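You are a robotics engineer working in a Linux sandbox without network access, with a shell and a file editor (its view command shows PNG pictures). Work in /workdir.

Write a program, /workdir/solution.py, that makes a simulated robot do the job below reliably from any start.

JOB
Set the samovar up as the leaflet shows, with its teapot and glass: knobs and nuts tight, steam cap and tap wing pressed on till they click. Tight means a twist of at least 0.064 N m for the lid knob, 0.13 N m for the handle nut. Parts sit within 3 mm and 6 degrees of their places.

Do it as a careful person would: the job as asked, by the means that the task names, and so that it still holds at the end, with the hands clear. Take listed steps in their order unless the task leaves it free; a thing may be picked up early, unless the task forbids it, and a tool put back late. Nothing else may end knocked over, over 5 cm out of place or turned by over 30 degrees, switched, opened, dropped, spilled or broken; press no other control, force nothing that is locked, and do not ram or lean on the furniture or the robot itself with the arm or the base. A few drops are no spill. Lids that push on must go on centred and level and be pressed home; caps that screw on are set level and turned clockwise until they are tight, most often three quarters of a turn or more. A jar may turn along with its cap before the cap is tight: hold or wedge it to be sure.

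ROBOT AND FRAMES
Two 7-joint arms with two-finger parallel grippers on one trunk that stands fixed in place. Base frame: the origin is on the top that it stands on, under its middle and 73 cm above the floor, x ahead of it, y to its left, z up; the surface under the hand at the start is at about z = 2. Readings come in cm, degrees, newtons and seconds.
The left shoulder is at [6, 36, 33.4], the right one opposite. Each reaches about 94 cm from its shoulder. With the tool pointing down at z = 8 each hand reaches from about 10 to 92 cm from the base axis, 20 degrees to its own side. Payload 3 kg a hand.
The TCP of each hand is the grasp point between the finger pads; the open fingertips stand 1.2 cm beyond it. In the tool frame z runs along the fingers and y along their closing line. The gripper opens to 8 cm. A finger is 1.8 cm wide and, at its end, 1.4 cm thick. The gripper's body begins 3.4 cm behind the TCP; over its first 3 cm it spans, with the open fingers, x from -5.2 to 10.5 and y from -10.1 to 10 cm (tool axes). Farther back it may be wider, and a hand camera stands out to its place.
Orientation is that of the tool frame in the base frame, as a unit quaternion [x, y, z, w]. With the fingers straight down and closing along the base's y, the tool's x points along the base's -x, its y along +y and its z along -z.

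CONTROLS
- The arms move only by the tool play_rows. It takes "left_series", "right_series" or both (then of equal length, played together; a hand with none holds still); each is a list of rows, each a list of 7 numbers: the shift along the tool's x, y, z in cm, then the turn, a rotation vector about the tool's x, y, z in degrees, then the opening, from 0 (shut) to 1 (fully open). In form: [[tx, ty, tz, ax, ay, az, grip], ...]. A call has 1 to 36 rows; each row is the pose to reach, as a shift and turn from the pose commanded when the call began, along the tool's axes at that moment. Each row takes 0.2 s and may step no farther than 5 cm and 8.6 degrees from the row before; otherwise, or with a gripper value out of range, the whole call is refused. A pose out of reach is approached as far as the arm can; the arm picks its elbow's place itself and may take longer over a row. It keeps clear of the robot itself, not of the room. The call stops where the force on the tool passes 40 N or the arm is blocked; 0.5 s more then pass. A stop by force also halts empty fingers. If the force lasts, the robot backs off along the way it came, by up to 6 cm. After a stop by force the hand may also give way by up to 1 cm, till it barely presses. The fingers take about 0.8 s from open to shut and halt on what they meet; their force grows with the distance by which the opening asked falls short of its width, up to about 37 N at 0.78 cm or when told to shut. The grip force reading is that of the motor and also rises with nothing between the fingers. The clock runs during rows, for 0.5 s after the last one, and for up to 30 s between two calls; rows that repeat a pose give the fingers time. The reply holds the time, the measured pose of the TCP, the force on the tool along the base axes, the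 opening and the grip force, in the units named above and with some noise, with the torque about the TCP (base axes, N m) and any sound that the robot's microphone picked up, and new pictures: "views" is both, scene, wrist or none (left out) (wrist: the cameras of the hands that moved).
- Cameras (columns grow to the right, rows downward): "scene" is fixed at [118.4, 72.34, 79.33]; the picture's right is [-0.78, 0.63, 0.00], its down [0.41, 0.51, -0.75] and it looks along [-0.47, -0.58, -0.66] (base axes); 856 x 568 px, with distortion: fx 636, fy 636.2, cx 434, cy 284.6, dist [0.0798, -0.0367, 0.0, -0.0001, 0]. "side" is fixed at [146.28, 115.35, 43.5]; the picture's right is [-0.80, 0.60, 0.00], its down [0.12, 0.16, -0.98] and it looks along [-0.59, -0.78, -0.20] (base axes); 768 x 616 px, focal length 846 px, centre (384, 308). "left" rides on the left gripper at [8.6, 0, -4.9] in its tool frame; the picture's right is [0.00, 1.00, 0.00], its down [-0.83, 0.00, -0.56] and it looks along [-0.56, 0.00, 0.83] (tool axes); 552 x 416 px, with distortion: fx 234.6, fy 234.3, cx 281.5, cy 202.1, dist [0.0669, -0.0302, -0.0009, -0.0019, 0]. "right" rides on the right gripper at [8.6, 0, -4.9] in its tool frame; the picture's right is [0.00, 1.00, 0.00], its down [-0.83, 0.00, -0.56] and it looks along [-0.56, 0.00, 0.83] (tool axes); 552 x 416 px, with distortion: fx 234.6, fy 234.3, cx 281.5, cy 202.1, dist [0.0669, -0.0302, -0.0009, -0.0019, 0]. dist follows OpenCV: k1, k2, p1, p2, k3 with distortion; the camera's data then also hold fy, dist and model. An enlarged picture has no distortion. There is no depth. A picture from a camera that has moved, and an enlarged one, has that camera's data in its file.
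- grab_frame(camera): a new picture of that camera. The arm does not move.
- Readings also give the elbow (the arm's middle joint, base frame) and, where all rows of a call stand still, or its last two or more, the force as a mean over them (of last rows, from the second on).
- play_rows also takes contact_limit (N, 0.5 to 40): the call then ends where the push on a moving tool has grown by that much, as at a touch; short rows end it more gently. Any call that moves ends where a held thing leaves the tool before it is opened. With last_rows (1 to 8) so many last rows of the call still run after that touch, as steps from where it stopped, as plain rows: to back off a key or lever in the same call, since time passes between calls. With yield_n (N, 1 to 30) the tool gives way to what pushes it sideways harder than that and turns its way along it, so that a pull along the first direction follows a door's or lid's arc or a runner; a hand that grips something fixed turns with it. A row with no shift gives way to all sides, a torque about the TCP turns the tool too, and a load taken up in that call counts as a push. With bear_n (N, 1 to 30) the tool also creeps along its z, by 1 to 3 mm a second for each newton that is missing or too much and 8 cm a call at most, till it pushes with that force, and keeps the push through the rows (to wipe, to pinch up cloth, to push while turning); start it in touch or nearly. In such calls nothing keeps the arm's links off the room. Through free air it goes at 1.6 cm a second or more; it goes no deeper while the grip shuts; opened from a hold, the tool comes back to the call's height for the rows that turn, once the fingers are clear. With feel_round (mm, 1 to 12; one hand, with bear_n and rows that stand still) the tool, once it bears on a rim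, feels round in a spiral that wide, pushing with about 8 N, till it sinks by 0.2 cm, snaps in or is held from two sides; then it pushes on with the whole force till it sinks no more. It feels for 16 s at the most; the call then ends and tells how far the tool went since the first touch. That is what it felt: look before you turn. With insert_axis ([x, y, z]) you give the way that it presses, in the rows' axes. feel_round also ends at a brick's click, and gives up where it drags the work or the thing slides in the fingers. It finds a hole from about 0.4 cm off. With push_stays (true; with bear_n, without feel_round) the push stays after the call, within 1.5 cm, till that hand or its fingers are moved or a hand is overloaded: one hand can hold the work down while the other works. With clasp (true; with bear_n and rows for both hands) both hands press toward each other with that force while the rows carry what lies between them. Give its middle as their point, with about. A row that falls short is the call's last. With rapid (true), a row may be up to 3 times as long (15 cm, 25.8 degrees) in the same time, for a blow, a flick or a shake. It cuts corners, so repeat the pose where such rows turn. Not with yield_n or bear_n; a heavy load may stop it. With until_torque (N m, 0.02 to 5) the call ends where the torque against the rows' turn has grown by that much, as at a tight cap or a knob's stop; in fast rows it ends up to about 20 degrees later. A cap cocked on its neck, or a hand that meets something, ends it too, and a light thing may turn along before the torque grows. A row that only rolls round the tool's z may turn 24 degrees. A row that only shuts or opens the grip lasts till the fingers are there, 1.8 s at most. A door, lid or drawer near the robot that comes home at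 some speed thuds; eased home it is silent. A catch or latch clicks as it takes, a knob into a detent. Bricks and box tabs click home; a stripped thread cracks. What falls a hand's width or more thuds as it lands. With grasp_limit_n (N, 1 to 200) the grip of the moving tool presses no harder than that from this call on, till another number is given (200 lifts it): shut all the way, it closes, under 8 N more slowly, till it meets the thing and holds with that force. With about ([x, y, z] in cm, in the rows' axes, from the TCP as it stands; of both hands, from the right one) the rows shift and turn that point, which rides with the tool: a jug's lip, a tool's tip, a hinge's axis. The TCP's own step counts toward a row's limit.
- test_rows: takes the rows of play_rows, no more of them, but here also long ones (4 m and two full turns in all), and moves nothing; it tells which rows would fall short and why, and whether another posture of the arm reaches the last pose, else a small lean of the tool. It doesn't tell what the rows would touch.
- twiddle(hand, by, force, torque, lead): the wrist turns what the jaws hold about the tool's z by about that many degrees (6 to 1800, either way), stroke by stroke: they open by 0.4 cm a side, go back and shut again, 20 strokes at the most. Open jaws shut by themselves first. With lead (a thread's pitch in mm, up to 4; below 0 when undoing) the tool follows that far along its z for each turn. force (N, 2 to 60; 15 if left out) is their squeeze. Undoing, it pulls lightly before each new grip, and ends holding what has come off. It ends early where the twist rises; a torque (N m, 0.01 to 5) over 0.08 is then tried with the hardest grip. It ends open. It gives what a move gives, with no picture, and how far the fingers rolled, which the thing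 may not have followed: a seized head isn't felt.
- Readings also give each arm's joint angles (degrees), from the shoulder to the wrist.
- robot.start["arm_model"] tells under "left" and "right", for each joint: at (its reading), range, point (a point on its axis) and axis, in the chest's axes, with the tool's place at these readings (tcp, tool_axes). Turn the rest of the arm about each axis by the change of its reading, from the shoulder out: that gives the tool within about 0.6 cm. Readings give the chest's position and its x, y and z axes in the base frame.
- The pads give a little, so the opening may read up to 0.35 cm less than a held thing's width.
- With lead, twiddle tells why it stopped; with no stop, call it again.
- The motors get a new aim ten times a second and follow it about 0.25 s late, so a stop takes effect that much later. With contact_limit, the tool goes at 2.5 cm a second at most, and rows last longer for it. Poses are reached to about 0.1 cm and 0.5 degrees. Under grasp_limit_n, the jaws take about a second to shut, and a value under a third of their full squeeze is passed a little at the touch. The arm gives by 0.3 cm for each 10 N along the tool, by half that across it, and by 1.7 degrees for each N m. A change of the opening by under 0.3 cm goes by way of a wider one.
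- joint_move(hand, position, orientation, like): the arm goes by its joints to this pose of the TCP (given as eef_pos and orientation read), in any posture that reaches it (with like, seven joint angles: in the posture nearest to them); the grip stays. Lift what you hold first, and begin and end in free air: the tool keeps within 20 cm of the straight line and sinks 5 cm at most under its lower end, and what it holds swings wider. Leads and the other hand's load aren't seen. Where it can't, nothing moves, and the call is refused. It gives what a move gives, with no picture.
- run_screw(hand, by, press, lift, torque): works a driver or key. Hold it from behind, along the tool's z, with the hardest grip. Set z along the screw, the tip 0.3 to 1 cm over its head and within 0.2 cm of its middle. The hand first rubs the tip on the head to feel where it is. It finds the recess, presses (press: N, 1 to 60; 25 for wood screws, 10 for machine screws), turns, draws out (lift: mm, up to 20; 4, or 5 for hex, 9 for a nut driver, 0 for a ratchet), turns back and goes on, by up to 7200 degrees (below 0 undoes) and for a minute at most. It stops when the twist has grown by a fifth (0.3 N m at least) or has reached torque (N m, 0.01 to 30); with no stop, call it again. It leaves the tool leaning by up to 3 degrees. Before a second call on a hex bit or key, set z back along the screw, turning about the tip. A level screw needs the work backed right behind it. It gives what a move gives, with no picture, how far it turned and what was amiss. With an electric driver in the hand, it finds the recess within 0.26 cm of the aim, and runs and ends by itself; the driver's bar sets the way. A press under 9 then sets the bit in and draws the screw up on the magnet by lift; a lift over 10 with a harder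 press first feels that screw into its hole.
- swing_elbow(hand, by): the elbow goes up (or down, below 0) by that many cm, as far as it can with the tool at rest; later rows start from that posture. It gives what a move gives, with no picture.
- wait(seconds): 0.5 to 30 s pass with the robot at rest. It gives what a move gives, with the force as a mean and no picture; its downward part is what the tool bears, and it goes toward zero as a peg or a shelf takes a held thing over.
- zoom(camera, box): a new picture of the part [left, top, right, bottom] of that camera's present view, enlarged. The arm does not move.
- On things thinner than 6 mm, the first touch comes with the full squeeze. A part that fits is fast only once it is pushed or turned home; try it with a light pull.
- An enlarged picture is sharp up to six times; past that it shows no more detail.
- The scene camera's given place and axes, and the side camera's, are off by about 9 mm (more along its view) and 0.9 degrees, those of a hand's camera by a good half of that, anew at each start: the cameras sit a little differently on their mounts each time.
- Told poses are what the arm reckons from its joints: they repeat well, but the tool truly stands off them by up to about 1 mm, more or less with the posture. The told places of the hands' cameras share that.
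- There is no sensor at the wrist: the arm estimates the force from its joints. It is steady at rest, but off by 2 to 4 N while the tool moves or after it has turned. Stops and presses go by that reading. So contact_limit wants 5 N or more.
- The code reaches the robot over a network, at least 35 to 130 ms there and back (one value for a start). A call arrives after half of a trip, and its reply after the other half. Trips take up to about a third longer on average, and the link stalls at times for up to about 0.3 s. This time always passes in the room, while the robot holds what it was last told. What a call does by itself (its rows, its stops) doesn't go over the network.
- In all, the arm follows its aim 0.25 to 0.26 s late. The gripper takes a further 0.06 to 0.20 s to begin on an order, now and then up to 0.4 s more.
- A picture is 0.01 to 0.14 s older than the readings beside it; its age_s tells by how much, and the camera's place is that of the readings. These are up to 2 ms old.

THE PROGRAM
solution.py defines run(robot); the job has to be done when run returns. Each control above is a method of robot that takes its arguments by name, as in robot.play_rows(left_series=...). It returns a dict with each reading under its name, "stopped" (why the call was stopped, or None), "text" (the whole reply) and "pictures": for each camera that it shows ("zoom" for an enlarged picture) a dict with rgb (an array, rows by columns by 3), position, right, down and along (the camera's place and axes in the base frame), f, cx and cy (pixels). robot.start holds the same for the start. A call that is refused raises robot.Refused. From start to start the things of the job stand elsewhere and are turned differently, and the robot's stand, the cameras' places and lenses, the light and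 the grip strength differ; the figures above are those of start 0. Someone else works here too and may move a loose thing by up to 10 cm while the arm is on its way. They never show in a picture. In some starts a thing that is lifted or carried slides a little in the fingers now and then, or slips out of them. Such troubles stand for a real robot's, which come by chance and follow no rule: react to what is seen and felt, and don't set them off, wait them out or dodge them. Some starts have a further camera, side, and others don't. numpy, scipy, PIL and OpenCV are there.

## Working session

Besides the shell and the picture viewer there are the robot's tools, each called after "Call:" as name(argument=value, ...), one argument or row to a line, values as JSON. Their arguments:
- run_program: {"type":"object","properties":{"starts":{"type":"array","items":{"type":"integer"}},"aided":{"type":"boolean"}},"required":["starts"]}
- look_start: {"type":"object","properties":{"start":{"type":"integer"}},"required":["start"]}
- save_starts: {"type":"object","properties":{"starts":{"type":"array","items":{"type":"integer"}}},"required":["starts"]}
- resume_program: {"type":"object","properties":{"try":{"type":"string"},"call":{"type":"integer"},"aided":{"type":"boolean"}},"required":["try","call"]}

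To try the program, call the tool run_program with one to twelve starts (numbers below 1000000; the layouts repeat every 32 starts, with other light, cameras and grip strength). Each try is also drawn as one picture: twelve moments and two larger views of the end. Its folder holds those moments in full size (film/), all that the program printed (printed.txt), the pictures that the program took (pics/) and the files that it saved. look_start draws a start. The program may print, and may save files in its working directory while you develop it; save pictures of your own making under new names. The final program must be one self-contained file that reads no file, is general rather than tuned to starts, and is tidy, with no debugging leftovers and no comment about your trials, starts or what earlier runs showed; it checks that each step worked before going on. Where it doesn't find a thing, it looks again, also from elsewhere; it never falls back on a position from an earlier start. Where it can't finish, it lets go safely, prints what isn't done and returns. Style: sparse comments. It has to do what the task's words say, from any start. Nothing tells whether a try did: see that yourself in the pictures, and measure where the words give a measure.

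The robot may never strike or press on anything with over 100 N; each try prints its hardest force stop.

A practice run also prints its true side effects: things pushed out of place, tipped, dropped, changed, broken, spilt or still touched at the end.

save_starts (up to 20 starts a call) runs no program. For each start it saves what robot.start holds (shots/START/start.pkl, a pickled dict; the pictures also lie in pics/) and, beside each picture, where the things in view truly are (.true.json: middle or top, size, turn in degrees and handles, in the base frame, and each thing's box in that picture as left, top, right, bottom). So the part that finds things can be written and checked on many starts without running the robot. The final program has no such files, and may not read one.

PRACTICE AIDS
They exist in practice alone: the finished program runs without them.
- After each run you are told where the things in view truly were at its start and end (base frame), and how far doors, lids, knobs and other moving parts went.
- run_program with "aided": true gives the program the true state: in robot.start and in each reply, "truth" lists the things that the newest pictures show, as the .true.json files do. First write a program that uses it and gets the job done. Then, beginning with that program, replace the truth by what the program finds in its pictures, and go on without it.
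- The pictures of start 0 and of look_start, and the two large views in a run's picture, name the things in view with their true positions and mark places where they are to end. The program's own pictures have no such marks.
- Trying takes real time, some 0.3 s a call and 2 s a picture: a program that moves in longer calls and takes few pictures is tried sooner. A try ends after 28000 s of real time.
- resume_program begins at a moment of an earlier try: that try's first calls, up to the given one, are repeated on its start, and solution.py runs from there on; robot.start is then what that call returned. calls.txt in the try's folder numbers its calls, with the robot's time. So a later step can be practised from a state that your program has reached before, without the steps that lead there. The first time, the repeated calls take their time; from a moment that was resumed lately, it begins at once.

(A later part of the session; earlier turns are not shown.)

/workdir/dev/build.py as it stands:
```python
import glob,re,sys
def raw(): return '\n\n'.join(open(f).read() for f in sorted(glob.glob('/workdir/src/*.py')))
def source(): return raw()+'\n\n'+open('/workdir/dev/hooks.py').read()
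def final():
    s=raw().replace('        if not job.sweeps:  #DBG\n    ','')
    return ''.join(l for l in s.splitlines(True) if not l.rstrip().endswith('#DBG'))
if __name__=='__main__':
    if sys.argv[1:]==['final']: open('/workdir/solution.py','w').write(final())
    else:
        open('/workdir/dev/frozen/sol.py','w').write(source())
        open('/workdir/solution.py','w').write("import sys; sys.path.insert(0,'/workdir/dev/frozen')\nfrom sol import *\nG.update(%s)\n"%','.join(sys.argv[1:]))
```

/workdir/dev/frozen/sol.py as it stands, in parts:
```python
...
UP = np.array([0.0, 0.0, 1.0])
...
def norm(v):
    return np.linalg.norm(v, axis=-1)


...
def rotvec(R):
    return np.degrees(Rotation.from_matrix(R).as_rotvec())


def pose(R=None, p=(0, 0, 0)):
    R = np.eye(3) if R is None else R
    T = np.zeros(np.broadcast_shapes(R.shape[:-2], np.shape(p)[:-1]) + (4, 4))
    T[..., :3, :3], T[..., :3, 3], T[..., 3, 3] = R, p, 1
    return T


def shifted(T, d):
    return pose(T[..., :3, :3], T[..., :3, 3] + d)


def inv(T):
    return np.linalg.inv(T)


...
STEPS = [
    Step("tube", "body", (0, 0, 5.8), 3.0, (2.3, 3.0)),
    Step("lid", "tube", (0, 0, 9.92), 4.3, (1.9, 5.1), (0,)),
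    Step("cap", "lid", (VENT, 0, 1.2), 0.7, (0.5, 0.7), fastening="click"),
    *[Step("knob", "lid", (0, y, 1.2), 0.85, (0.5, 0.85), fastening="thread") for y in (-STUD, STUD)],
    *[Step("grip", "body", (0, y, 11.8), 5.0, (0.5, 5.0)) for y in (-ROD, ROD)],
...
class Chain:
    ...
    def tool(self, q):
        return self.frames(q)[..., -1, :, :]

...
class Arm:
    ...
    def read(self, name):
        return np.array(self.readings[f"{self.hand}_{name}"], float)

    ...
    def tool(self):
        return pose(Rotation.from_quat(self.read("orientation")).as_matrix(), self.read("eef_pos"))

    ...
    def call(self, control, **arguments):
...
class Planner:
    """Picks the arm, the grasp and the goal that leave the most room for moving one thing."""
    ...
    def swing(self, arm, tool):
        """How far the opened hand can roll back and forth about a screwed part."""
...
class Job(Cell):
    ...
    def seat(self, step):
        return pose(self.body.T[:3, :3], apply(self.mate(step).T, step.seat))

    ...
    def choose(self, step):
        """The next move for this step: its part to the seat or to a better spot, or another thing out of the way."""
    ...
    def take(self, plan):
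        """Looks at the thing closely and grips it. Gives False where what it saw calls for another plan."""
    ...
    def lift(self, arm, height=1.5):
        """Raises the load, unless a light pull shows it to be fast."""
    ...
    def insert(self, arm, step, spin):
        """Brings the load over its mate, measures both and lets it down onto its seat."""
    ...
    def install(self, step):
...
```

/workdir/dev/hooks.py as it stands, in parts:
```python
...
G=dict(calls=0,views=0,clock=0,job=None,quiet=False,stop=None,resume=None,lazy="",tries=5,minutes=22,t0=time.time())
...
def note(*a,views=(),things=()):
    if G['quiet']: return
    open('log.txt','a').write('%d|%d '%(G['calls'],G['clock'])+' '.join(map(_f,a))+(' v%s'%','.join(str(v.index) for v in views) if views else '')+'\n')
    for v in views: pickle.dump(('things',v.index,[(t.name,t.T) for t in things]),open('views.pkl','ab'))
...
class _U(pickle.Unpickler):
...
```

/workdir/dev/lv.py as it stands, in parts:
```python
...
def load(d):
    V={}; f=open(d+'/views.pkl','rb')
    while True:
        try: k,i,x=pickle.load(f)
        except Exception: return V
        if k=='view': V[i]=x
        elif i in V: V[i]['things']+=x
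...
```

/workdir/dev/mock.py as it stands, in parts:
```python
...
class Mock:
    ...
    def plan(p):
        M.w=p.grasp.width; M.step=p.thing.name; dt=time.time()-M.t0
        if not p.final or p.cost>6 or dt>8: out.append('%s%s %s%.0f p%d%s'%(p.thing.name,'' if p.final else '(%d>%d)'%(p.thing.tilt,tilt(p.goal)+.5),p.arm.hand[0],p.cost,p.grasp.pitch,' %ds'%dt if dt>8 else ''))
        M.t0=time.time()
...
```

```bash
cd /workdir; sed -n '/VERIFY/,$p' runs/022_start23/log.txt | cut -c1-600
```

```text
28|43 VERIFY grip [0.08 -0.01 0.00]
32|48 measure nut [0.08 -0.08 0.02 -0.00 -0.00 -0.00] at [69.87 -39.86 2.02] tilt 0.21 sup [0.64 0.75] v7,8
35|54 took [0.03 -0.02 -0.00 -0.22 0.08 -0.12] sunk 0 gap -0.08 f [0.40 0.50 1.10]
40|60 mate body [-0.01 0.02 -0.01] -0.01 sup 0.56 v9,10
41|60 hold [0.00 -0.00 -0.01 -0.01 -0.86 0.00] gap 1.78 sup 0.70 v11
44|66 lower [0.01 -0.04 0.57 0.09 -0.09 0.24] f [0.80 0.40 0.60] gap 1.78 True
45|67 lower [0.01 -0.04 0.57 0.10 0.02 0.24] f [0.20 0.20 0.50] gap 1.78 True
45|67 -140.00 10.00
47|68 {'centre': [62.0, -4.9, 19.3], 'yaw': -2.0}
50|74 S 0 5.80 150 10 [-0.12 -0.00 0.06] [-7.80 -0.80 0.20] [13.20 -0.40 -0.20] [-12.50 5.40 -3.60] 1.78  {'centre': [62.0, -4.9, 19.3], 'yaw': -152.0}
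52|80 S 1 6.00 300 10 [-0.05 -0.01 0.07] [4.50 -0.20 1.00] [6.10 -0.60 -1.50] [-9.80 1.70 -5.50] 1.81  
54|86 S 2 6.20 450 9 [-0.03 0.01 0.13] [-0.10 0.40 -1.30] [6.70 -0.60 1.10] [-8.70 1.60 -4.30] 1.78  
56|91 S 3 5.60 601 10 [-0.04 0.01 0.14] [-1.20 0.10 -0.20] [8.30 -1.40 -0.20] [-9.10 2.90 -3.20] 1.78  
59|98 S 4 6.30 750 9 [0.03 -0.02 0.20] [2.50 -0.20 0.50] [6.80 -1.10 0.40] [-8.90 1.40 -5.00] 1.81  {'centre': [62.0, -4.9, 19.1], 'yaw': -32.0}
61|104 S 5 6.20 901 10 [-0.06 -0.05 0.25] [0.00 -1.90 1.30] [5.20 -2.80 -1.70] [-11.20 0.80 -3.90] 1.78  
63|110 S 6 6.20 1051 10 [-0.08 -0.07 0.27] [-1.30 1.80 1.70] [7.70 -6.30 -2.00] [-8.30 5.10 -4.50] 1.78  
65|117 S 7 6.80 1202 10 [-0.08 -0.07 0.35] [-0.20 -2.80 -1.80] [5.00 -1.90 1.00] [-10.90 3.50 -4.10] 1.81  
68|123 S 8 6.20 1352 10 [-0.07 -0.04 0.36] [-2.40 1.70 2.20] [7.30 0.50 -0.80] [-9.40 4.50 -4.70] 1.78  {'centre': [61.9, -4.9, 18.9], 'yaw': 84.0}
70|129 S 9 6.00 1503 10 [-0.05 -0.05 0.44] [0.40 0.30 -0.80] [2.30 -2.60 1.50] [-10.00 1.50 -3.90] 1.78  
72|135 S 10 6.20 1653 10 [-0.14 -0.06 0.48] [-3.00 0.80 1.10] [3.90 -1.50 0.60] [-10.30 2.10 -4.60] 1.81  
74|140   ! play_rows [61.95 -4.88 19.42] None stopped in row 3 (right hand): the torque grew by the amount asked; the commanded pose is now the measured one 
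75|140 S 11 4.70 1658 -135 [0.01 -0.01 0.43] [-2.10 -0.50 0.70] [-0.30 -0.20 0.10] [1.50 1.30 0.80] 1.78 stopped in row 3 (right hand): the torque grew by the amount asked; th {'centre': [61.9, -4.9, 18.8], 'yaw': 137.0}
78|145 S 12 4.90 1808 10 [-0.08 -0.06 0.50] [-0.10 0.20 -1.80] [2.80 -3.60 -0.60] [-9.70 3.40 -3.10] 1.78  {'centre': [61.9, -4.9, 18.8], 'yaw': -13.0}
80|152 S 13 6.70 1959 10 [-0.07 -0.07 0.55] [0.70 -1.50 0.70] [0.00 -3.80 -1.80] [-8.10 -1.20 -4.30] 1.81  
82|157 S 14 5.60 2109 10 [-0.13 -0.06 0.53] [-3.30 0.70 -1.00] [1.30 -2.00 1.30] [-8.80 0.10 -6.20] 1.81  
84|164 S 15 7.10 2259 10 [-0.03 -0.04 0.62] [-4.20 -0.90 0.90] [3.70 -2.90 1.50] [-10.90 2.00 -2.90] 1.78  
87|171 S 16 6.60 2410 10 [-0.09 -0.07 0.62] [-1.60 2.20 1.10] [3.20 -3.70 -0.20] [-7.90 0.60 -4.40] 1.78  {'centre': [61.9, -5.0, 18.7], 'yaw': -17.0}
89|176   ! play_rows [61.98 -4.92 19.25] None stopped in row 4 (right hand): the torque grew by the amount asked; the commanded pose is now the measured one 
90|176 S 17 5.00 2439 -111 [-0.05 0.01 0.60] [-3.90 -1.40 0.00] [1.80 2.00 1.50] [-4.40 -0.90 0.30] 1.78 stopped in row 4 (right hand): the torque grew by the amount asked; th {'centre': [62.0, -5.0, 18.7], 'yaw': -17.0}
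92|181   ! play_rows [61.98 -4.89 19.26] None stopped in row 6 (right hand): the torque grew by the amount asked; the commanded pose is now the measured one 
94|182 T 0.10 16 [-1.80 -1.50 0.20] [0.50 1.20 -1.20] [-0.90 1.20 -0.50] 1.78 stopped in row 6 (right hand): the torque grew by the amount asked; the commanded pose is  {'centre': [61.9, -5.0, 18.7], 'yaw': -17.0}
98|190 T 0.16 60 [0.50 -0.60 1.30] [-3.90 2.00 -1.50] [-3.90 2.80 -1.10] 1.78  {'centre': [61.9, -5.0, 18.7], 'yaw': -18.0}
102|199 T 0.20 59 [-0.70 2.10 0.40] [-4.20 -0.90 -1.90] [-3.10 -0.90 -3.10] 1.78  {'centre': [61.9, -5.0, 18.7], 'yaw': -18.0}
106|209 T 0.30 59 [3.00 -0.60 -1.40] [-8.30 1.40 -1.00] [-6.10 0.10 0.10] 1.78  {'centre': [61.9, -5.0, 18.7], 'yaw': -19.0}
108|225   ! twiddle [61.98 -4.95 19.26] None the twist at the wrist rose to the torque asked for 61.0
109|225 clock: 225.9 right_wrist_force: [3.3, -0.3, -1.2] right_mean force: [3.96, 0.45, -1.11] right_wrist_torque: [-0.55, 0.03, -0.2] right_finger_gap: 2.96 right_grasp_force: 0.1 fingers rolled: 61.0 strokes: 3 stopped: the twist at the wrist rose to the torque asked for {'centre': [61.9, -5.0, 18.7], 'yaw': -20.0}
```

```bash
cd /workdir/dev; python build.py minutes=12; cat >> ../solution.py <<'E'
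def run(robot):
    import sol
    G['robot']=robot; A=robot.start['right_eef_pos'][0]; zero=abs(A-65.04)<.1
    job=sol._U(open('/workdir/runs/%s/state0.pkl'%('016_start0' if zero else '021_start23'),'rb')).load()[0]; G['job']=job; job.scene.mishaps=[]
    for a in job.arms: a.readings=dict(robot.start); a.opening=a.gap
    for k in ((0,1) if zero else (5,)): job.install(STEPS[k])
    step=STEPS[3 if zero else 7]; plan=job.choose(step); arm=plan.arm; job.take(plan); job.lift(arm); h=arm.hand
    job.insert(arm,step,pose(job.seat(step)[:3,:3].T@plan.goal[:3,:3])); depth=.25 if zero else .6; pitch=.08 if zero else .1
    start=arm.tool; low,high=Planner(job.scene,job.arms,arm.load).swing(arm,shifted(start,-depth*UP)); note(low,high)
    def now(): return rotvec(start[:3,:3].T@arm.tool[:3,:3])[2]
    def roll(b,g,st=23): 
        d=b-now(); n=int(abs(d)/st)+1; return [[0,0,0,0,0,d*min(k+1,n)/n,g/8] for k in range(n)]
    def nut():
        r=arm.call('grab_frame',camera=h); t=min(r['truth'],key=lambda t:norm(np.array(t['centre'])-arm.tool[:3,3])); return t['centre'][2],t['yaw'],[t['yaw'] for t in r['truth'] if t['name'] in('samovar body','samovar lid')]
    def rows(R,**o): return arm.call('play_rows',**{h+'_series':R},**o)
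    def back(): rows([[0,0,0,0,0,0,2.6/8]]); b=roll(low,2.6); d=(inv(arm.tool)@start)[:3,3]+UP*min(depth,total/360*pitch); rows([[*d,*x[3:]] for x in b+[b[-1]]])
    total=0; note(nut())
    while total<(850 if zero else 1950):
        back(); rows([[0]*7]+roll(high,0)); total+=now()-low
    note(total,nut())
    for f,tq in [(4,.03)]*5+[(8,.03),(12,.05),(20,.064),(30,.08),(30,.1),(37,.13),(37,.16),(37,.2),(37,.25)][:7 if zero else 9]:
        back(); t=G['clock']; r=arm.call('twiddle',hand=h,by=min(high-low,80 if f==4 else 50),force=f,torque=tq,lead=pitch*10); total+=r['fingers rolled']
        note('TW',f,tq,G['clock']-t,r['fingers rolled'],r['strokes'],r['stopped'],nut())
    for k in range(3): back(); rows([[0]*7]+roll(high,0)); note('FULL',nut())
    for lim in (10,200):
        back(); rows([[0]*7],grasp_limit_n=lim); f0=arm.force; z=arm.tool[2,3]; o=[]
        for k in range(4): rows([[0,0,.1*j*(1 if lim>20 else -1)*(.7 if lim>20 else .5),0,0,0,0] for j in (1,2,3)]); o+=[arm.tool[2,3]-z,(arm.force-f0)[2]]
        note('AXIAL',lim,np.array(o),arm.read('grasp_force'))
    back()
E
```

```text
(no output)
```

Call:
run_program(
  starts=[23,0],
  aided=true,
)

```text
start 23: the program crashed; ended at 108 s after 71 calls; force stops 0; side effects: none; picture: runs/023_start23/film.png
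truly, at the start (base frame, cm): samovar body middle [67.0, 5.3, 10.4], turned 90.0 degrees; fire tube middle [82.6, -38.2, 9.5], turned -165.0 degrees; samovar lid middle [54.4, -20.3, 4.2], turned -119.0 degrees; handle grip middle [77.7, -9.2, 4.0], turned 49.0 degrees; handle grip middle [58.7, -32.1, 4.8], turned -175.0 degrees; samovar crown middle [48.0, 9.5, 3.9], turned 18.0 degrees; tap spindle middle [88.5, 29.2, 4.1], turned 176.0 degrees; small teapot middle [59.4, 35.9, 6.3], turned 60.0 degrees; tea strainer middle [86.0, 9.7, 4.2], turned 63.0 degrees; small teapot lid middle [85.3, 19.9, 3.6], turned 133.0 degrees; glass holder middle [77.2, 34.6, 4.6], turned 165.0 degrees; waisted tea glass middle [47.2, 25.1, 5.6], turned -67.0 degrees; lid knob middle [68.1, -13.3, 4.0], turned 27.0 degrees; handle nut middle [69.9, -39.9, 2.9], turned 29.0 degrees; lid knob middle [49.4, -9.3, 3.2], turned -7.0 degrees; handle nut middle [75.9, -39.5, 2.9], turned 90.0 degrees
truly, at the end (base frame, cm): samovar body middle [67.0, 5.3, 10.4], turned 90.0 degrees; fire tube middle [82.6, -38.2, 9.5], turned -165.0 degrees; samovar lid middle [54.4, -20.3, 4.2], turned -119.0 degrees; handle grip middle [77.7, -9.2, 4.0], turned 49.0 degrees; handle grip middle [62.0, -4.9, 15.8], turned -173.0 degrees; samovar crown middle [48.0, 9.5, 3.9], turned 18.0 degrees; tap spindle middle [88.5, 29.2, 4.1], turned 176.0 degrees; small teapot middle [59.4, 35.9, 6.3], turned 60.0 degrees; tea strainer middle [86.0, 9.7, 4.2], turned 63.0 degrees; small teapot lid middle [85.3, 19.9, 3.6], turned 133.0 degrees; glass holder middle [77.2, 34.6, 4.6], turned 165.0 degrees; waisted tea glass middle [47.2, 25.1, 5.6], turned -67.0 degrees; lid knob middle [68.1, -13.3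, 4.0], turned 27.0 degrees; handle nut middle [62.0, -4.9, 19.1], turned -33.0 degrees; lid knob middle [49.4, -9.3, 3.2], turned -7.0 degrees; handle nut middle [75.3, -44.8, 2.9], turned 89.0 degrees
Traceback (most recent call last):
  File "/workdir/dev/frozen/sol.py", line 659, in call
    reply = getattr(self.robot, control)(**arguments)
Refused: row 1 steps farther than a row can; nothing moved

During handling of the above exception, another exception occurred:

Traceback (most recent call last):
  File "solution.py", line 22, in run
    back(); rows([[0]*7]+roll(high,0)); total+=now()-low
    ~~~~^^
  File "solution.py", line 19, in back
    def back(): rows([[0,0,0,0,0,0,2.6/8]]); b=roll(low,2.6); d=(inv(arm.tool)@start)[:3,3]+UP*min(depth,total/360*pitch); rows([[*d,*x[3:]] for x in b+[b[-1]]])
                                                                                                                           ~~~~^^^^^^^^^^^^^^^^^^^^^^^^^^^^^^^^^^
  File "solution.py", line 18, in rows
    def rows(R,**o): return arm.call('play_rows',**{h+'_series':R},**o)
                            ~~~~~~~~^^^^^^^^^^^^^^^^^^^^^^^^^^^^^^^^^^^
  File "/workdir/dev/frozen/sol.py", line 661, in call
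    raise Trouble(f"{control} was refused: {refusal}")
sol.Trouble: play_rows was refused: row 1 steps farther than a row can; nothing moved

start 0: the program crashed; ended at 379 s after 195 calls; force stops 0; side effects: samovar knob1 is still touched; picture: runs/023_start0/film.png
truly, at the start (base frame, cm): samovar body middle [56.9, 7.1, 10.4], turned 84.0 degrees; fire tube middle [67.2, -39.7, 9.5], turned 12.0 degrees; samovar lid middle [58.8, -25.2, 4.2], turned 107.0 degrees; handle grip middle [73.2, -17.0, 4.8], turned 94.0 degrees; handle grip middle [49.9, -11.7, 4.0], turned -42.0 degrees; samovar crown middle [83.1, 28.4, 4.7], turned -75.0 degrees; tap spindle middle [73.9, 5.6, 4.1], turned 99.0 degrees; small teapot middle [61.9, 43.0, 6.3], turned 2.0 degrees; tea strainer middle [46.7, 30.9, 4.2], turned -178.0 degrees; small teapot lid middle [81.2, 16.9, 3.6], turned -163.0 degrees; glass holder middle [85.7, 41.0, 4.6], turned 4.0 degrees; waisted tea glass middle [73.9, 35.2, 6.4], turned -166.0 degrees; lid knob middle [83.4, -9.5, 3.2], turned -57.0 degrees; handle nut middle [85.9, -38.5, 2.9], turned 165.0 degrees; lid knob middle [82.4, -28.0, 4.0], turned 68.0 degrees; handle nut middle [78.3, -2.3, 2.9], turned -45.0 degrees
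truly, at the end (base frame, cm): samovar body middle [56.9, 7.1, 10.4], turned 84.0 degrees; fire tube middle [51.9, 7.7, 15.3], turned 18.0 degrees; samovar lid middle [52.0, 7.6, 19.5], turned 81.0 degrees; handle grip middle [73.2, -17.0, 4.8], turned 94.0 degrees; handle grip middle [49.9, -11.7, 4.0], turned -42.0 degrees; samovar crown middle [83.1, 28.4, 4.7], turned -75.0 degrees; tap spindle middle [73.9, 5.6, 4.1], turned 99.0 degrees; small teapot middle [61.9, 43.0, 6.3], turned 2.0 degrees; tea strainer middle [46.7, 30.9, 4.2], turned -178.0 degrees; small teapot lid middle [81.2, 16.9, 3.6], turned -163.0 degrees; glass holder middle [85.7, 41.0, 4.6], turned 4.0 degrees; waisted tea glass middle [73.9, 35.2, 6.4], turned -166.0 degrees; lid knob middle [83.4, -9.5, 3.2], turned -57.0 degrees; handle nut middle [85.9, -38.5, 2.9], turned 165.0 degrees; lid knob middle [51.3, 3.1, 20.7], turned 73.0 degrees; handle nut middle [78.3, -2.3, 2.9], turned -45.0 degrees
something slipped out of the right hand; looking again
Traceback (most recent call last):
  File "solution.py", line 31, in run
    note('AXIAL',lim,np.array(o),arm.read('grasp_force'))
    ~~~~^^^^^^^^^^^^^^^^^^^^^^^^^^^^^^^^^^^^^^^^^^^^^^^^^
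  File "/workdir/dev/frozen/sol.py", line 1893, in note
    open('log.txt','a').write('%d|%d '%(G['calls'],G['clock'])+' '.join(map(_f,a))+(' v%s'%','.join(str(v.index) for v in views) if views else '')+'\n')
                                                               ~~~~~~~~^^^^^^^^^^^
  File "/workdir/dev/frozen/sol.py", line 1890, in _f
    def _f(a): return '%.2f'%a if isinstance(a,float) else '['+' '.join('%.2f'%x for x in a)+']' if isinstance(a,np.ndarray) else str(a)
                                                                                          ^
TypeError: iteration over a 0-d array
```

```bash
cd /workdir; for s in 23 0; do tac runs/023_start$s/log.txt | sed '/lower/q' | tac | grep -v '! twiddle.*None the twist' | cut -c1-200; done
```

```text
53|76 lower [0.02 -0.00 0.62 0.03 0.16 -0.01] f [0.00 -0.30 -1.00] gap 1.78 True
53|76 -140.00 10.00
54|76 (19.3, -1.0, [90.0, -119.0])
87|130 lower [-0.00 0.01 0.29 -0.10 0.12 -0.09] f [-0.20 -0.60 0.50] gap 1.79 True
87|130 -15.00 55.00
88|130 (20.5, 74.0, [84.0, 83.0])
128|187 912.77 (20.3, -120.0, [84.0, 82.0])
132|204 TW 4 0.03 15.10 70.00 3 None (20.2, 174.0, [84.0, 81.0])
136|215 TW 4 0.03 8.30 70.00 2 None (20.2, 105.0, [84.0, 81.0])
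140|230 TW 4 0.03 12.00 9.00 2 the twist at the wrist rose to the torque asked for (20.2, 96.0, [84.0, 82.0])
144|245 TW 4 0.03 11.90 2.00 2 the twist at the wrist rose to the torque asked for (20.2, 105.0, [84.0, 84.0])
148|258 TW 4 0.03 11.40 2.00 2 the twist at the wrist rose to the torque asked for (20.2, 99.0, [84.0, 84.0])
152|272 TW 8 0.03 11.50 1.00 2 the twist at the wrist rose to the torque asked for (20.2, 99.0, [84.0, 84.0])
156|287 TW 12 0.05 12.60 2.00 2 the twist at the wrist rose to the torque asked for (20.2, 91.0, [84.0, 82.0])
160|300 TW 20 0.06 11.50 3.00 2 the twist at the wrist rose to the torque asked for (20.2, 85.0, [84.0, 83.0])
164|314 TW 30 0.08 11.40 2.00 2 the twist at the wrist rose to the torque asked for (20.2, 75.0, [84.0, 84.0])
168|328 TW 30 0.10 12.00 2.00 2 the twist at the wrist rose to the torque asked for (20.2, 76.0, [84.0, 84.0])
172|342 TW 37 0.13 11.80 9.00 2 the twist at the wrist rose to the torque asked for (20.2, 75.0, [84.0, 83.0])
176|356 TW 37 0.16 12.10 9.00 2 the twist at the wrist rose to the torque asked for (20.2, 75.0, [84.0, 83.0])
180|360 FULL (20.2, 70.0, [84.0, 79.0])
184|365 FULL (20.2, 72.0, [84.0, 80.0])
188|370 FULL (20.2, 70.0, [84.0, 79.0])
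```

```bash
cd /workdir; ls; wc -l src/*; ls dev; ls runs 2>/dev/null | tail -5
```

```text
dev
pics
runs
shots
solution.py
src
start0
v
   99 src/a_head.py
  179 src/b_shapes.py
   92 src/c_parts.py
   83 src/d_kin.py
  154 src/e_vision.py
  155 src/f_arm.py
  176 src/g_scene.py
  225 src/h_plan.py
  230 src/i_find.py
  146 src/j_cell.py
  323 src/k_job.py
 1862 total
__pycache__
b0.pkl
base0.py
build.py
bundle.py
d1.py
d2.py
d3.py
d4.py
d5.py
d6.py
dbg.py
ed.py
exp1.py
frozen
he0.pkl
hooks.py
jv.py
lv.py
m1.py
m10.py
m11.py
m12.py
m13.py
m2.py
m3.py
m4.py
m5.py
m6.py
m7.py
m8.py
m9.py
mats.pkl
mock.py
mont.py
o1
o2
p1.py
p2.py
prof.py
q1.py
q2.py
q3.py
scene0.pkl
scene10.pkl
scene15.pkl
scene16.pkl
scene18.pkl
scene2.pkl
scene21.pkl
scene22.pkl
scene23.pkl
scene24.pkl
scene27.pkl
scene29.pkl
scene3.pkl
scene4.pkl
scene7.pkl
scene9.pkl
show.py
sol.py
state_a.pkl
state_b.pkl
state_c.pkl
state_d.pkl
state_e.pkl
state_f.pkl
t1.py
truth.py
tune.py
021_start21
021_start23
022_start23
023_start0
023_start23
```

```bash
cd /workdir; cat src/a_head.py; cat src/b_*.py
```

```text
"""Assembles the samovar, its teapot and its glass in the order of the leaflet. Units: cm, degrees, newtons."""
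import collections
import functools
import itertools

import cv2
import numpy as np
from scipy.spatial import ConvexHull, cKDTree
from scipy.spatial.transform import Rotation

HANDS = ("right", "left")
UP = np.array([0.0, 0.0, 1.0])
DOWN = np.diag([-1.0, 1.0, -1.0])


# ---------------------------------------------------------------- geometry

def unit(v):
    v = np.asarray(v, float)
    return v / np.maximum(np.linalg.norm(v, axis=-1, keepdims=True), 1e-9)


def dot(a, b):
    return (a * b).sum(-1)


def norm(v):
    return np.linalg.norm(v, axis=-1)


def wrap(degrees):
    return (degrees + 180) % 360 - 180


def rot(axis, degrees):
    axis = np.eye(3)["xyz".index(axis)] if isinstance(axis, str) else unit(axis)
    K, a = np.cross(np.eye(3), axis), np.radians(degrees)[..., None, None]
    return np.eye(3) + np.sin(a) * K + (1 - np.cos(a)) * (K @ K)


def rotvec(R):
    return np.degrees(Rotation.from_matrix(R).as_rotvec())


def pose(R=None, p=(0, 0, 0)):
    R = np.eye(3) if R is None else R
    T = np.zeros(np.broadcast_shapes(R.shape[:-2], np.shape(p)[:-1]) + (4, 4))
    T[..., :3, :3], T[..., :3, 3], T[..., 3, 3] = R, p, 1
    return T


def shifted(T, d):
    return pose(T[..., :3, :3], T[..., :3, 3] + d)


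def inv(T):
    return np.linalg.inv(T)


def apply(T, P):
    return np.asarray(P, float) @ T[:3, :3].T + T[:3, 3]


def angle(a, b):
    return np.degrees(np.arccos(np.clip(dot(unit(a), unit(b)), -1, 1)))


def tilt(T):
    return angle(T[:3, 2], UP)


def heading(v):
    return np.degrees(np.arctan2(v[1], v[0]))


def level(degrees):
    a = np.radians(degrees)
    return np.stack([np.cos(a), np.sin(a), np.zeros_like(a)], -1)


def align(a, b):
    """The least rotation that takes direction a to direction b."""
    axis = np.cross(a, b)
    return rot(axis if norm(axis) > 1e-9 else np.cross(a, [0.6, 0.8, 0.01]), angle(a, b))


def along_line(points, step):
    """Evenly spread points on a polyline, with its direction at each."""
    points = np.asarray(points, float)
    legs = np.diff(points, axis=0)
    ends = np.cumsum(norm(legs))
    count = max(1, round(ends[-1] / step))
    s = (np.arange(count) + 0.5) * ends[-1] / count
    i = np.searchsorted(ends, s)
    return points[i + 1] - unit(legs)[i] * (ends[i] - s)[:, None], unit(legs)[i]


def grid(*axes):
    return np.stack(np.meshgrid(*axes, indexing="ij"), -1).reshape(-1, len(axes)).astype(float)
# ---------------------------------------------------------------- solids

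class Outline:
    """A filled polygon, shrunk a little so that points on its border count as outside."""

    def __init__(self, polygon):
        self.origin = polygon.min(0) - 0.1
        self.cell = 0.02
        size = np.ceil((polygon.max(0) + 0.1 - self.origin) / self.cell).astype(int)
        mask = np.zeros(size[::-1], np.uint8)
        cv2.fillPoly(mask, [np.round((polygon - self.origin) / self.cell).astype(np.int32)], 1)
        self.mask = cv2.erode(mask, np.ones((3, 3), np.uint8)) > 0

    def holds(self, a, b):
        i = np.clip((b - self.origin[1]) / self.cell + 0.5, 0, self.mask.shape[0] - 1).astype(int)
        j = np.clip((a - self.origin[0]) / self.cell + 0.5, 0, self.mask.shape[1] - 1).astype(int)
        return self.mask[i, j]


class Lathe:
    """A counter-clockwise (radius, height) profile turned about an upright axis."""

    def __init__(self, profile, at=(0, 0, 0)):
        self.profile, self.at = np.array(profile, float), np.array(at, float)
        self.legs = np.roll(self.profile, -1, 0) - self.profile
        self.normals = unit(self.legs[:, ::-1] * [1, -1])
        self.sharp = angle(self.normals, np.roll(self.normals, 1, 0)) > 30
        self.outline = Outline(self.profile - np.outer(self.profile[:, 0] == 0, [0.1, 0]))

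    def holds(self, P):
        P = P - self.at
        return self.outline.holds(np.hypot(P[:, 0], P[:, 1]), P[:, 2])

    def circles(self, profile, step):
        counts = np.maximum(2 * np.pi * profile[:, 0] / step, 5).round().astype(int)
        i = np.repeat(np.arange(len(profile)), counts)
        radial = level(np.concatenate([(np.arange(n) + 0.5) * 360 / n for n in counts]))
        return i, radial, radial * profile[i, :1] + UP * profile[i, 1:] + self.at

    def surface(self, step):
        rings = np.vstack([along_line([*self.profile, self.profile[0]], step)[0], self.profile[self.sharp]])
        return self.circles(rings, step)[2]

    def edges(self, eye, step):
        i, radial, P = self.circles(self.profile, step)
        towards = np.c_[dot(eye - P, radial), (eye - P)[:, 2]]
        front, behind = dot(towards, self.normals[i]) > 0, dot(towards, self.normals[i - 1]) > 0
        keep = ((front != behind) | (front & self.sharp[i])) & (self.profile[i, 0] > 0)
        found = [(P[keep], np.cross(UP, radial[keep]))]
        e = eye - self.at
        for (r, z), (dr, dz), (nr, nz) in zip(self.profile, self.legs, self.normals):
            over, under = nr * r - nz * (e[2] - z), nr * norm(e[:2])
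            if abs(over) < abs(under) and 2 * r + dr > 0:
                for side in (1, -1):
                    d = level(heading(e) + side * np.degrees(np.arccos(over / under)))
                    found.append(along_line(self.at + [d * r + UP * z, d * (r + dr) + UP * (z + dz)], step))
        return found


class Pipe:
    """A round bar along a path of (x, z, radius) in the plane y = 0."""

    def __init__(self, path):
        path = np.array(path, float)
        self.path = np.c_[path[:, 0], np.zeros(len(path)), path[:, 1:]]
        self.beads = along_line(self.path, 0.15)[0]
        self.tree = cKDTree(self.beads[:, :3])

    def holds(self, P):
        d, i = self.tree.query(P)
        return d < self.beads[i, 3] - 0.03

    def surface(self, step):
        beads, D = along_line(self.path, step)
        across = unit(np.cross(D[:, :3], [0, 1, 0]))
        return np.vstack([beads[:, :3] + beads[:, 3:] * (c * across + [0, s, 0]) for c, s, _ in level(np.arange(0, 360, 45.0))])

    def edges(self, eye, step):
        beads, D = along_line(self.path, step)
        side = unit(np.cross(D[:, :3], eye - beads[:, :3])) * beads[:, 3:]
        return [(beads[:, :3] + side, D[:, :3]), (beads[:, :3] - side, D[:, :3])]


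class Slab:
    """A polygon drawn out from low to high along the last of three axes."""

    def __init__(self, polygon, low, high, axes="xyz"):
        self.polygon, self.low, self.high = np.array(polygon, float), low, high
        self.axes = np.eye(3)[["xyz".index(a) for a in axes]]
        self.outline = Outline(self.polygon)
        legs = np.roll(self.polygon, -1, 0) - self.polygon
        self.corners = self.polygon[angle(legs, np.roll(legs, 1, 0)) > 50]

    def holds(self, P):
        P = P @ self.axes.T
        return self.outline.holds(P[:, 0], P[:, 1]) & (P[:, 2] > self.low + 0.02) & (P[:, 2] < self.high - 0.02)

    def loop(self, height, step):
        return along_line(np.array([(*p, height) for p in [*self.polygon, self.polygon[0]]]) @ self.axes, step)

    def surface(self, step):
        (a0, b0), (a1, b1) = self.polygon.min(0), self.polygon.max(0)
        faces = grid(np.arange(a0, a1, step), np.arange(b0, b1, step), [self.low, self.high])
        heights = np.linspace(self.low, self.high, 2 + int((self.high - self.low) / step))
        return np.vstack([faces[self.outline.holds(faces[:, 0], faces[:, 1])] @ self.axes, *[self.loop(h, step)[0] for h in heights]])

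    def edges(self, eye, step):
        posts = [along_line(np.array([(*p, self.low), (*p, self.high)]) @ self.axes, step) for p in self.corners]
        return [self.loop(self.low, step), self.loop(self.high, step), *posts]


class Shape:
    """A rigid thing made of solids. Its origin is the middle of its foot and z is its axis."""

    def __init__(self, *solids, clear=False, step=0.35):
        self.solids, self.clear = solids, clear
        self.core = tuple(s for s in solids if isinstance(s, Lathe) and not s.at.any())
        self.trim = tuple(s for s in solids if s not in self.core)
        clouds = [s.surface(step) for s in solids]
        self.boxes = [(c.min(0) - 0.15, c.max(0) + 0.15) for c in clouds]
        self.hulls = [ConvexHull(c) for c in clouds]
        self.cloud = np.vstack(clouds)
        self.low, self.high = self.cloud.min(0), self.cloud.max(0)
        self.height = self.high[2]
        self.middle = UP * self.height / 2
        self.foot = self.cloud[self.cloud[:, 2] < 0.05, 0].max()
        self.radius = norm(self.cloud - self.middle).max()

    def holds(self, P):
        inside = np.zeros(len(P), bool)
        for solid, (low, high) in zip(self.solids, self.boxes):
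            near = np.flatnonzero(((P > low) & (P < high)).all(1))
            inside[near] |= solid.holds(P[near])
        return inside

    def wraps(self, P):
        """Which of the points lie in a solid or its hollow."""
        return np.any([(P @ hull.equations[:, :3].T + hull.equations[:, 3] < 0).all(1) for hull in self.hulls], 0)

    def hides(self, P, eye):
        """Which of the points this shape hides from the eye."""
        rays = unit(eye - P) + 1e-9
        t0, t1 = (self.low - 0.1 - P) / rays, (self.high + 0.1 - P) / rays
        near = np.maximum(np.minimum(t0, t1).max(1), 0)
        far = np.minimum(np.maximum(t0, t1).min(1), norm(eye - P))
        counts = np.maximum((far - near) / 0.13, 0).astype(int)
        i = np.repeat(np.arange(len(P)), counts)
        t = near[i] + 0.13 * (np.arange(len(i)) - (np.cumsum(counts) - counts)[i] + 0.5)
        return np.bincount(i, self.holds(P[i] + rays[i] * t[:, None]), len(P)) > 0

    def edges(self, eye, step, solids=None):
        """Points on the outline and creases that the eye sees, and the direction of the edge at each."""
        P, D = map(np.vstack, zip(*[e for s in solids or self.solids for e in s.edges(eye, step)]))
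        seen = np.ones(len(P), bool) if self.clear else ~self.hides(P, eye)
        return P[seen], D[seen]


class Deck(Shape):
    """A shape whose first solid is a flat sheet that other things can stand on."""

    def __init__(self, *solids):
        super().__init__(*solids, step=0.6)
        self.sheet = solids[0]
        self.cloud = self.cloud[~self.covers(self.cloud, -0.1) | (self.cloud[:, 2] > self.sheet.high + 0.01)]

    def covers(self, P, margin=0.0):
        low, high = self.sheet.polygon.min(0) - margin, self.sheet.polygon.max(0) + margin
        x, y = P[..., 0], P[..., 1]
        return (x > low[0]) & (x < high[0]) & (y > low[1]) & (y < high[1]) & (margin > 0 or self.sheet.outline.holds(x, y))


def turned(*profile, at=(0, 0, 0)):
    return Lathe([(0, profile[0][1]), *profile, (0, profile[-1][1])], at)


def oblong(x0, x1, y0, y1, corner=0.0):
    centres = [(x1 - corner, y1 - corner), (x0 + corner, y1 - corner), (x0 + corner, y0 + corner), (x1 - corner, y0 + corner)]
    arc = np.linspace(0, 90, 7 if corner else 1)
    return [c + corner * level(90 * k + a)[:2] for k, c in enumerate(centres) for a in arc]
```

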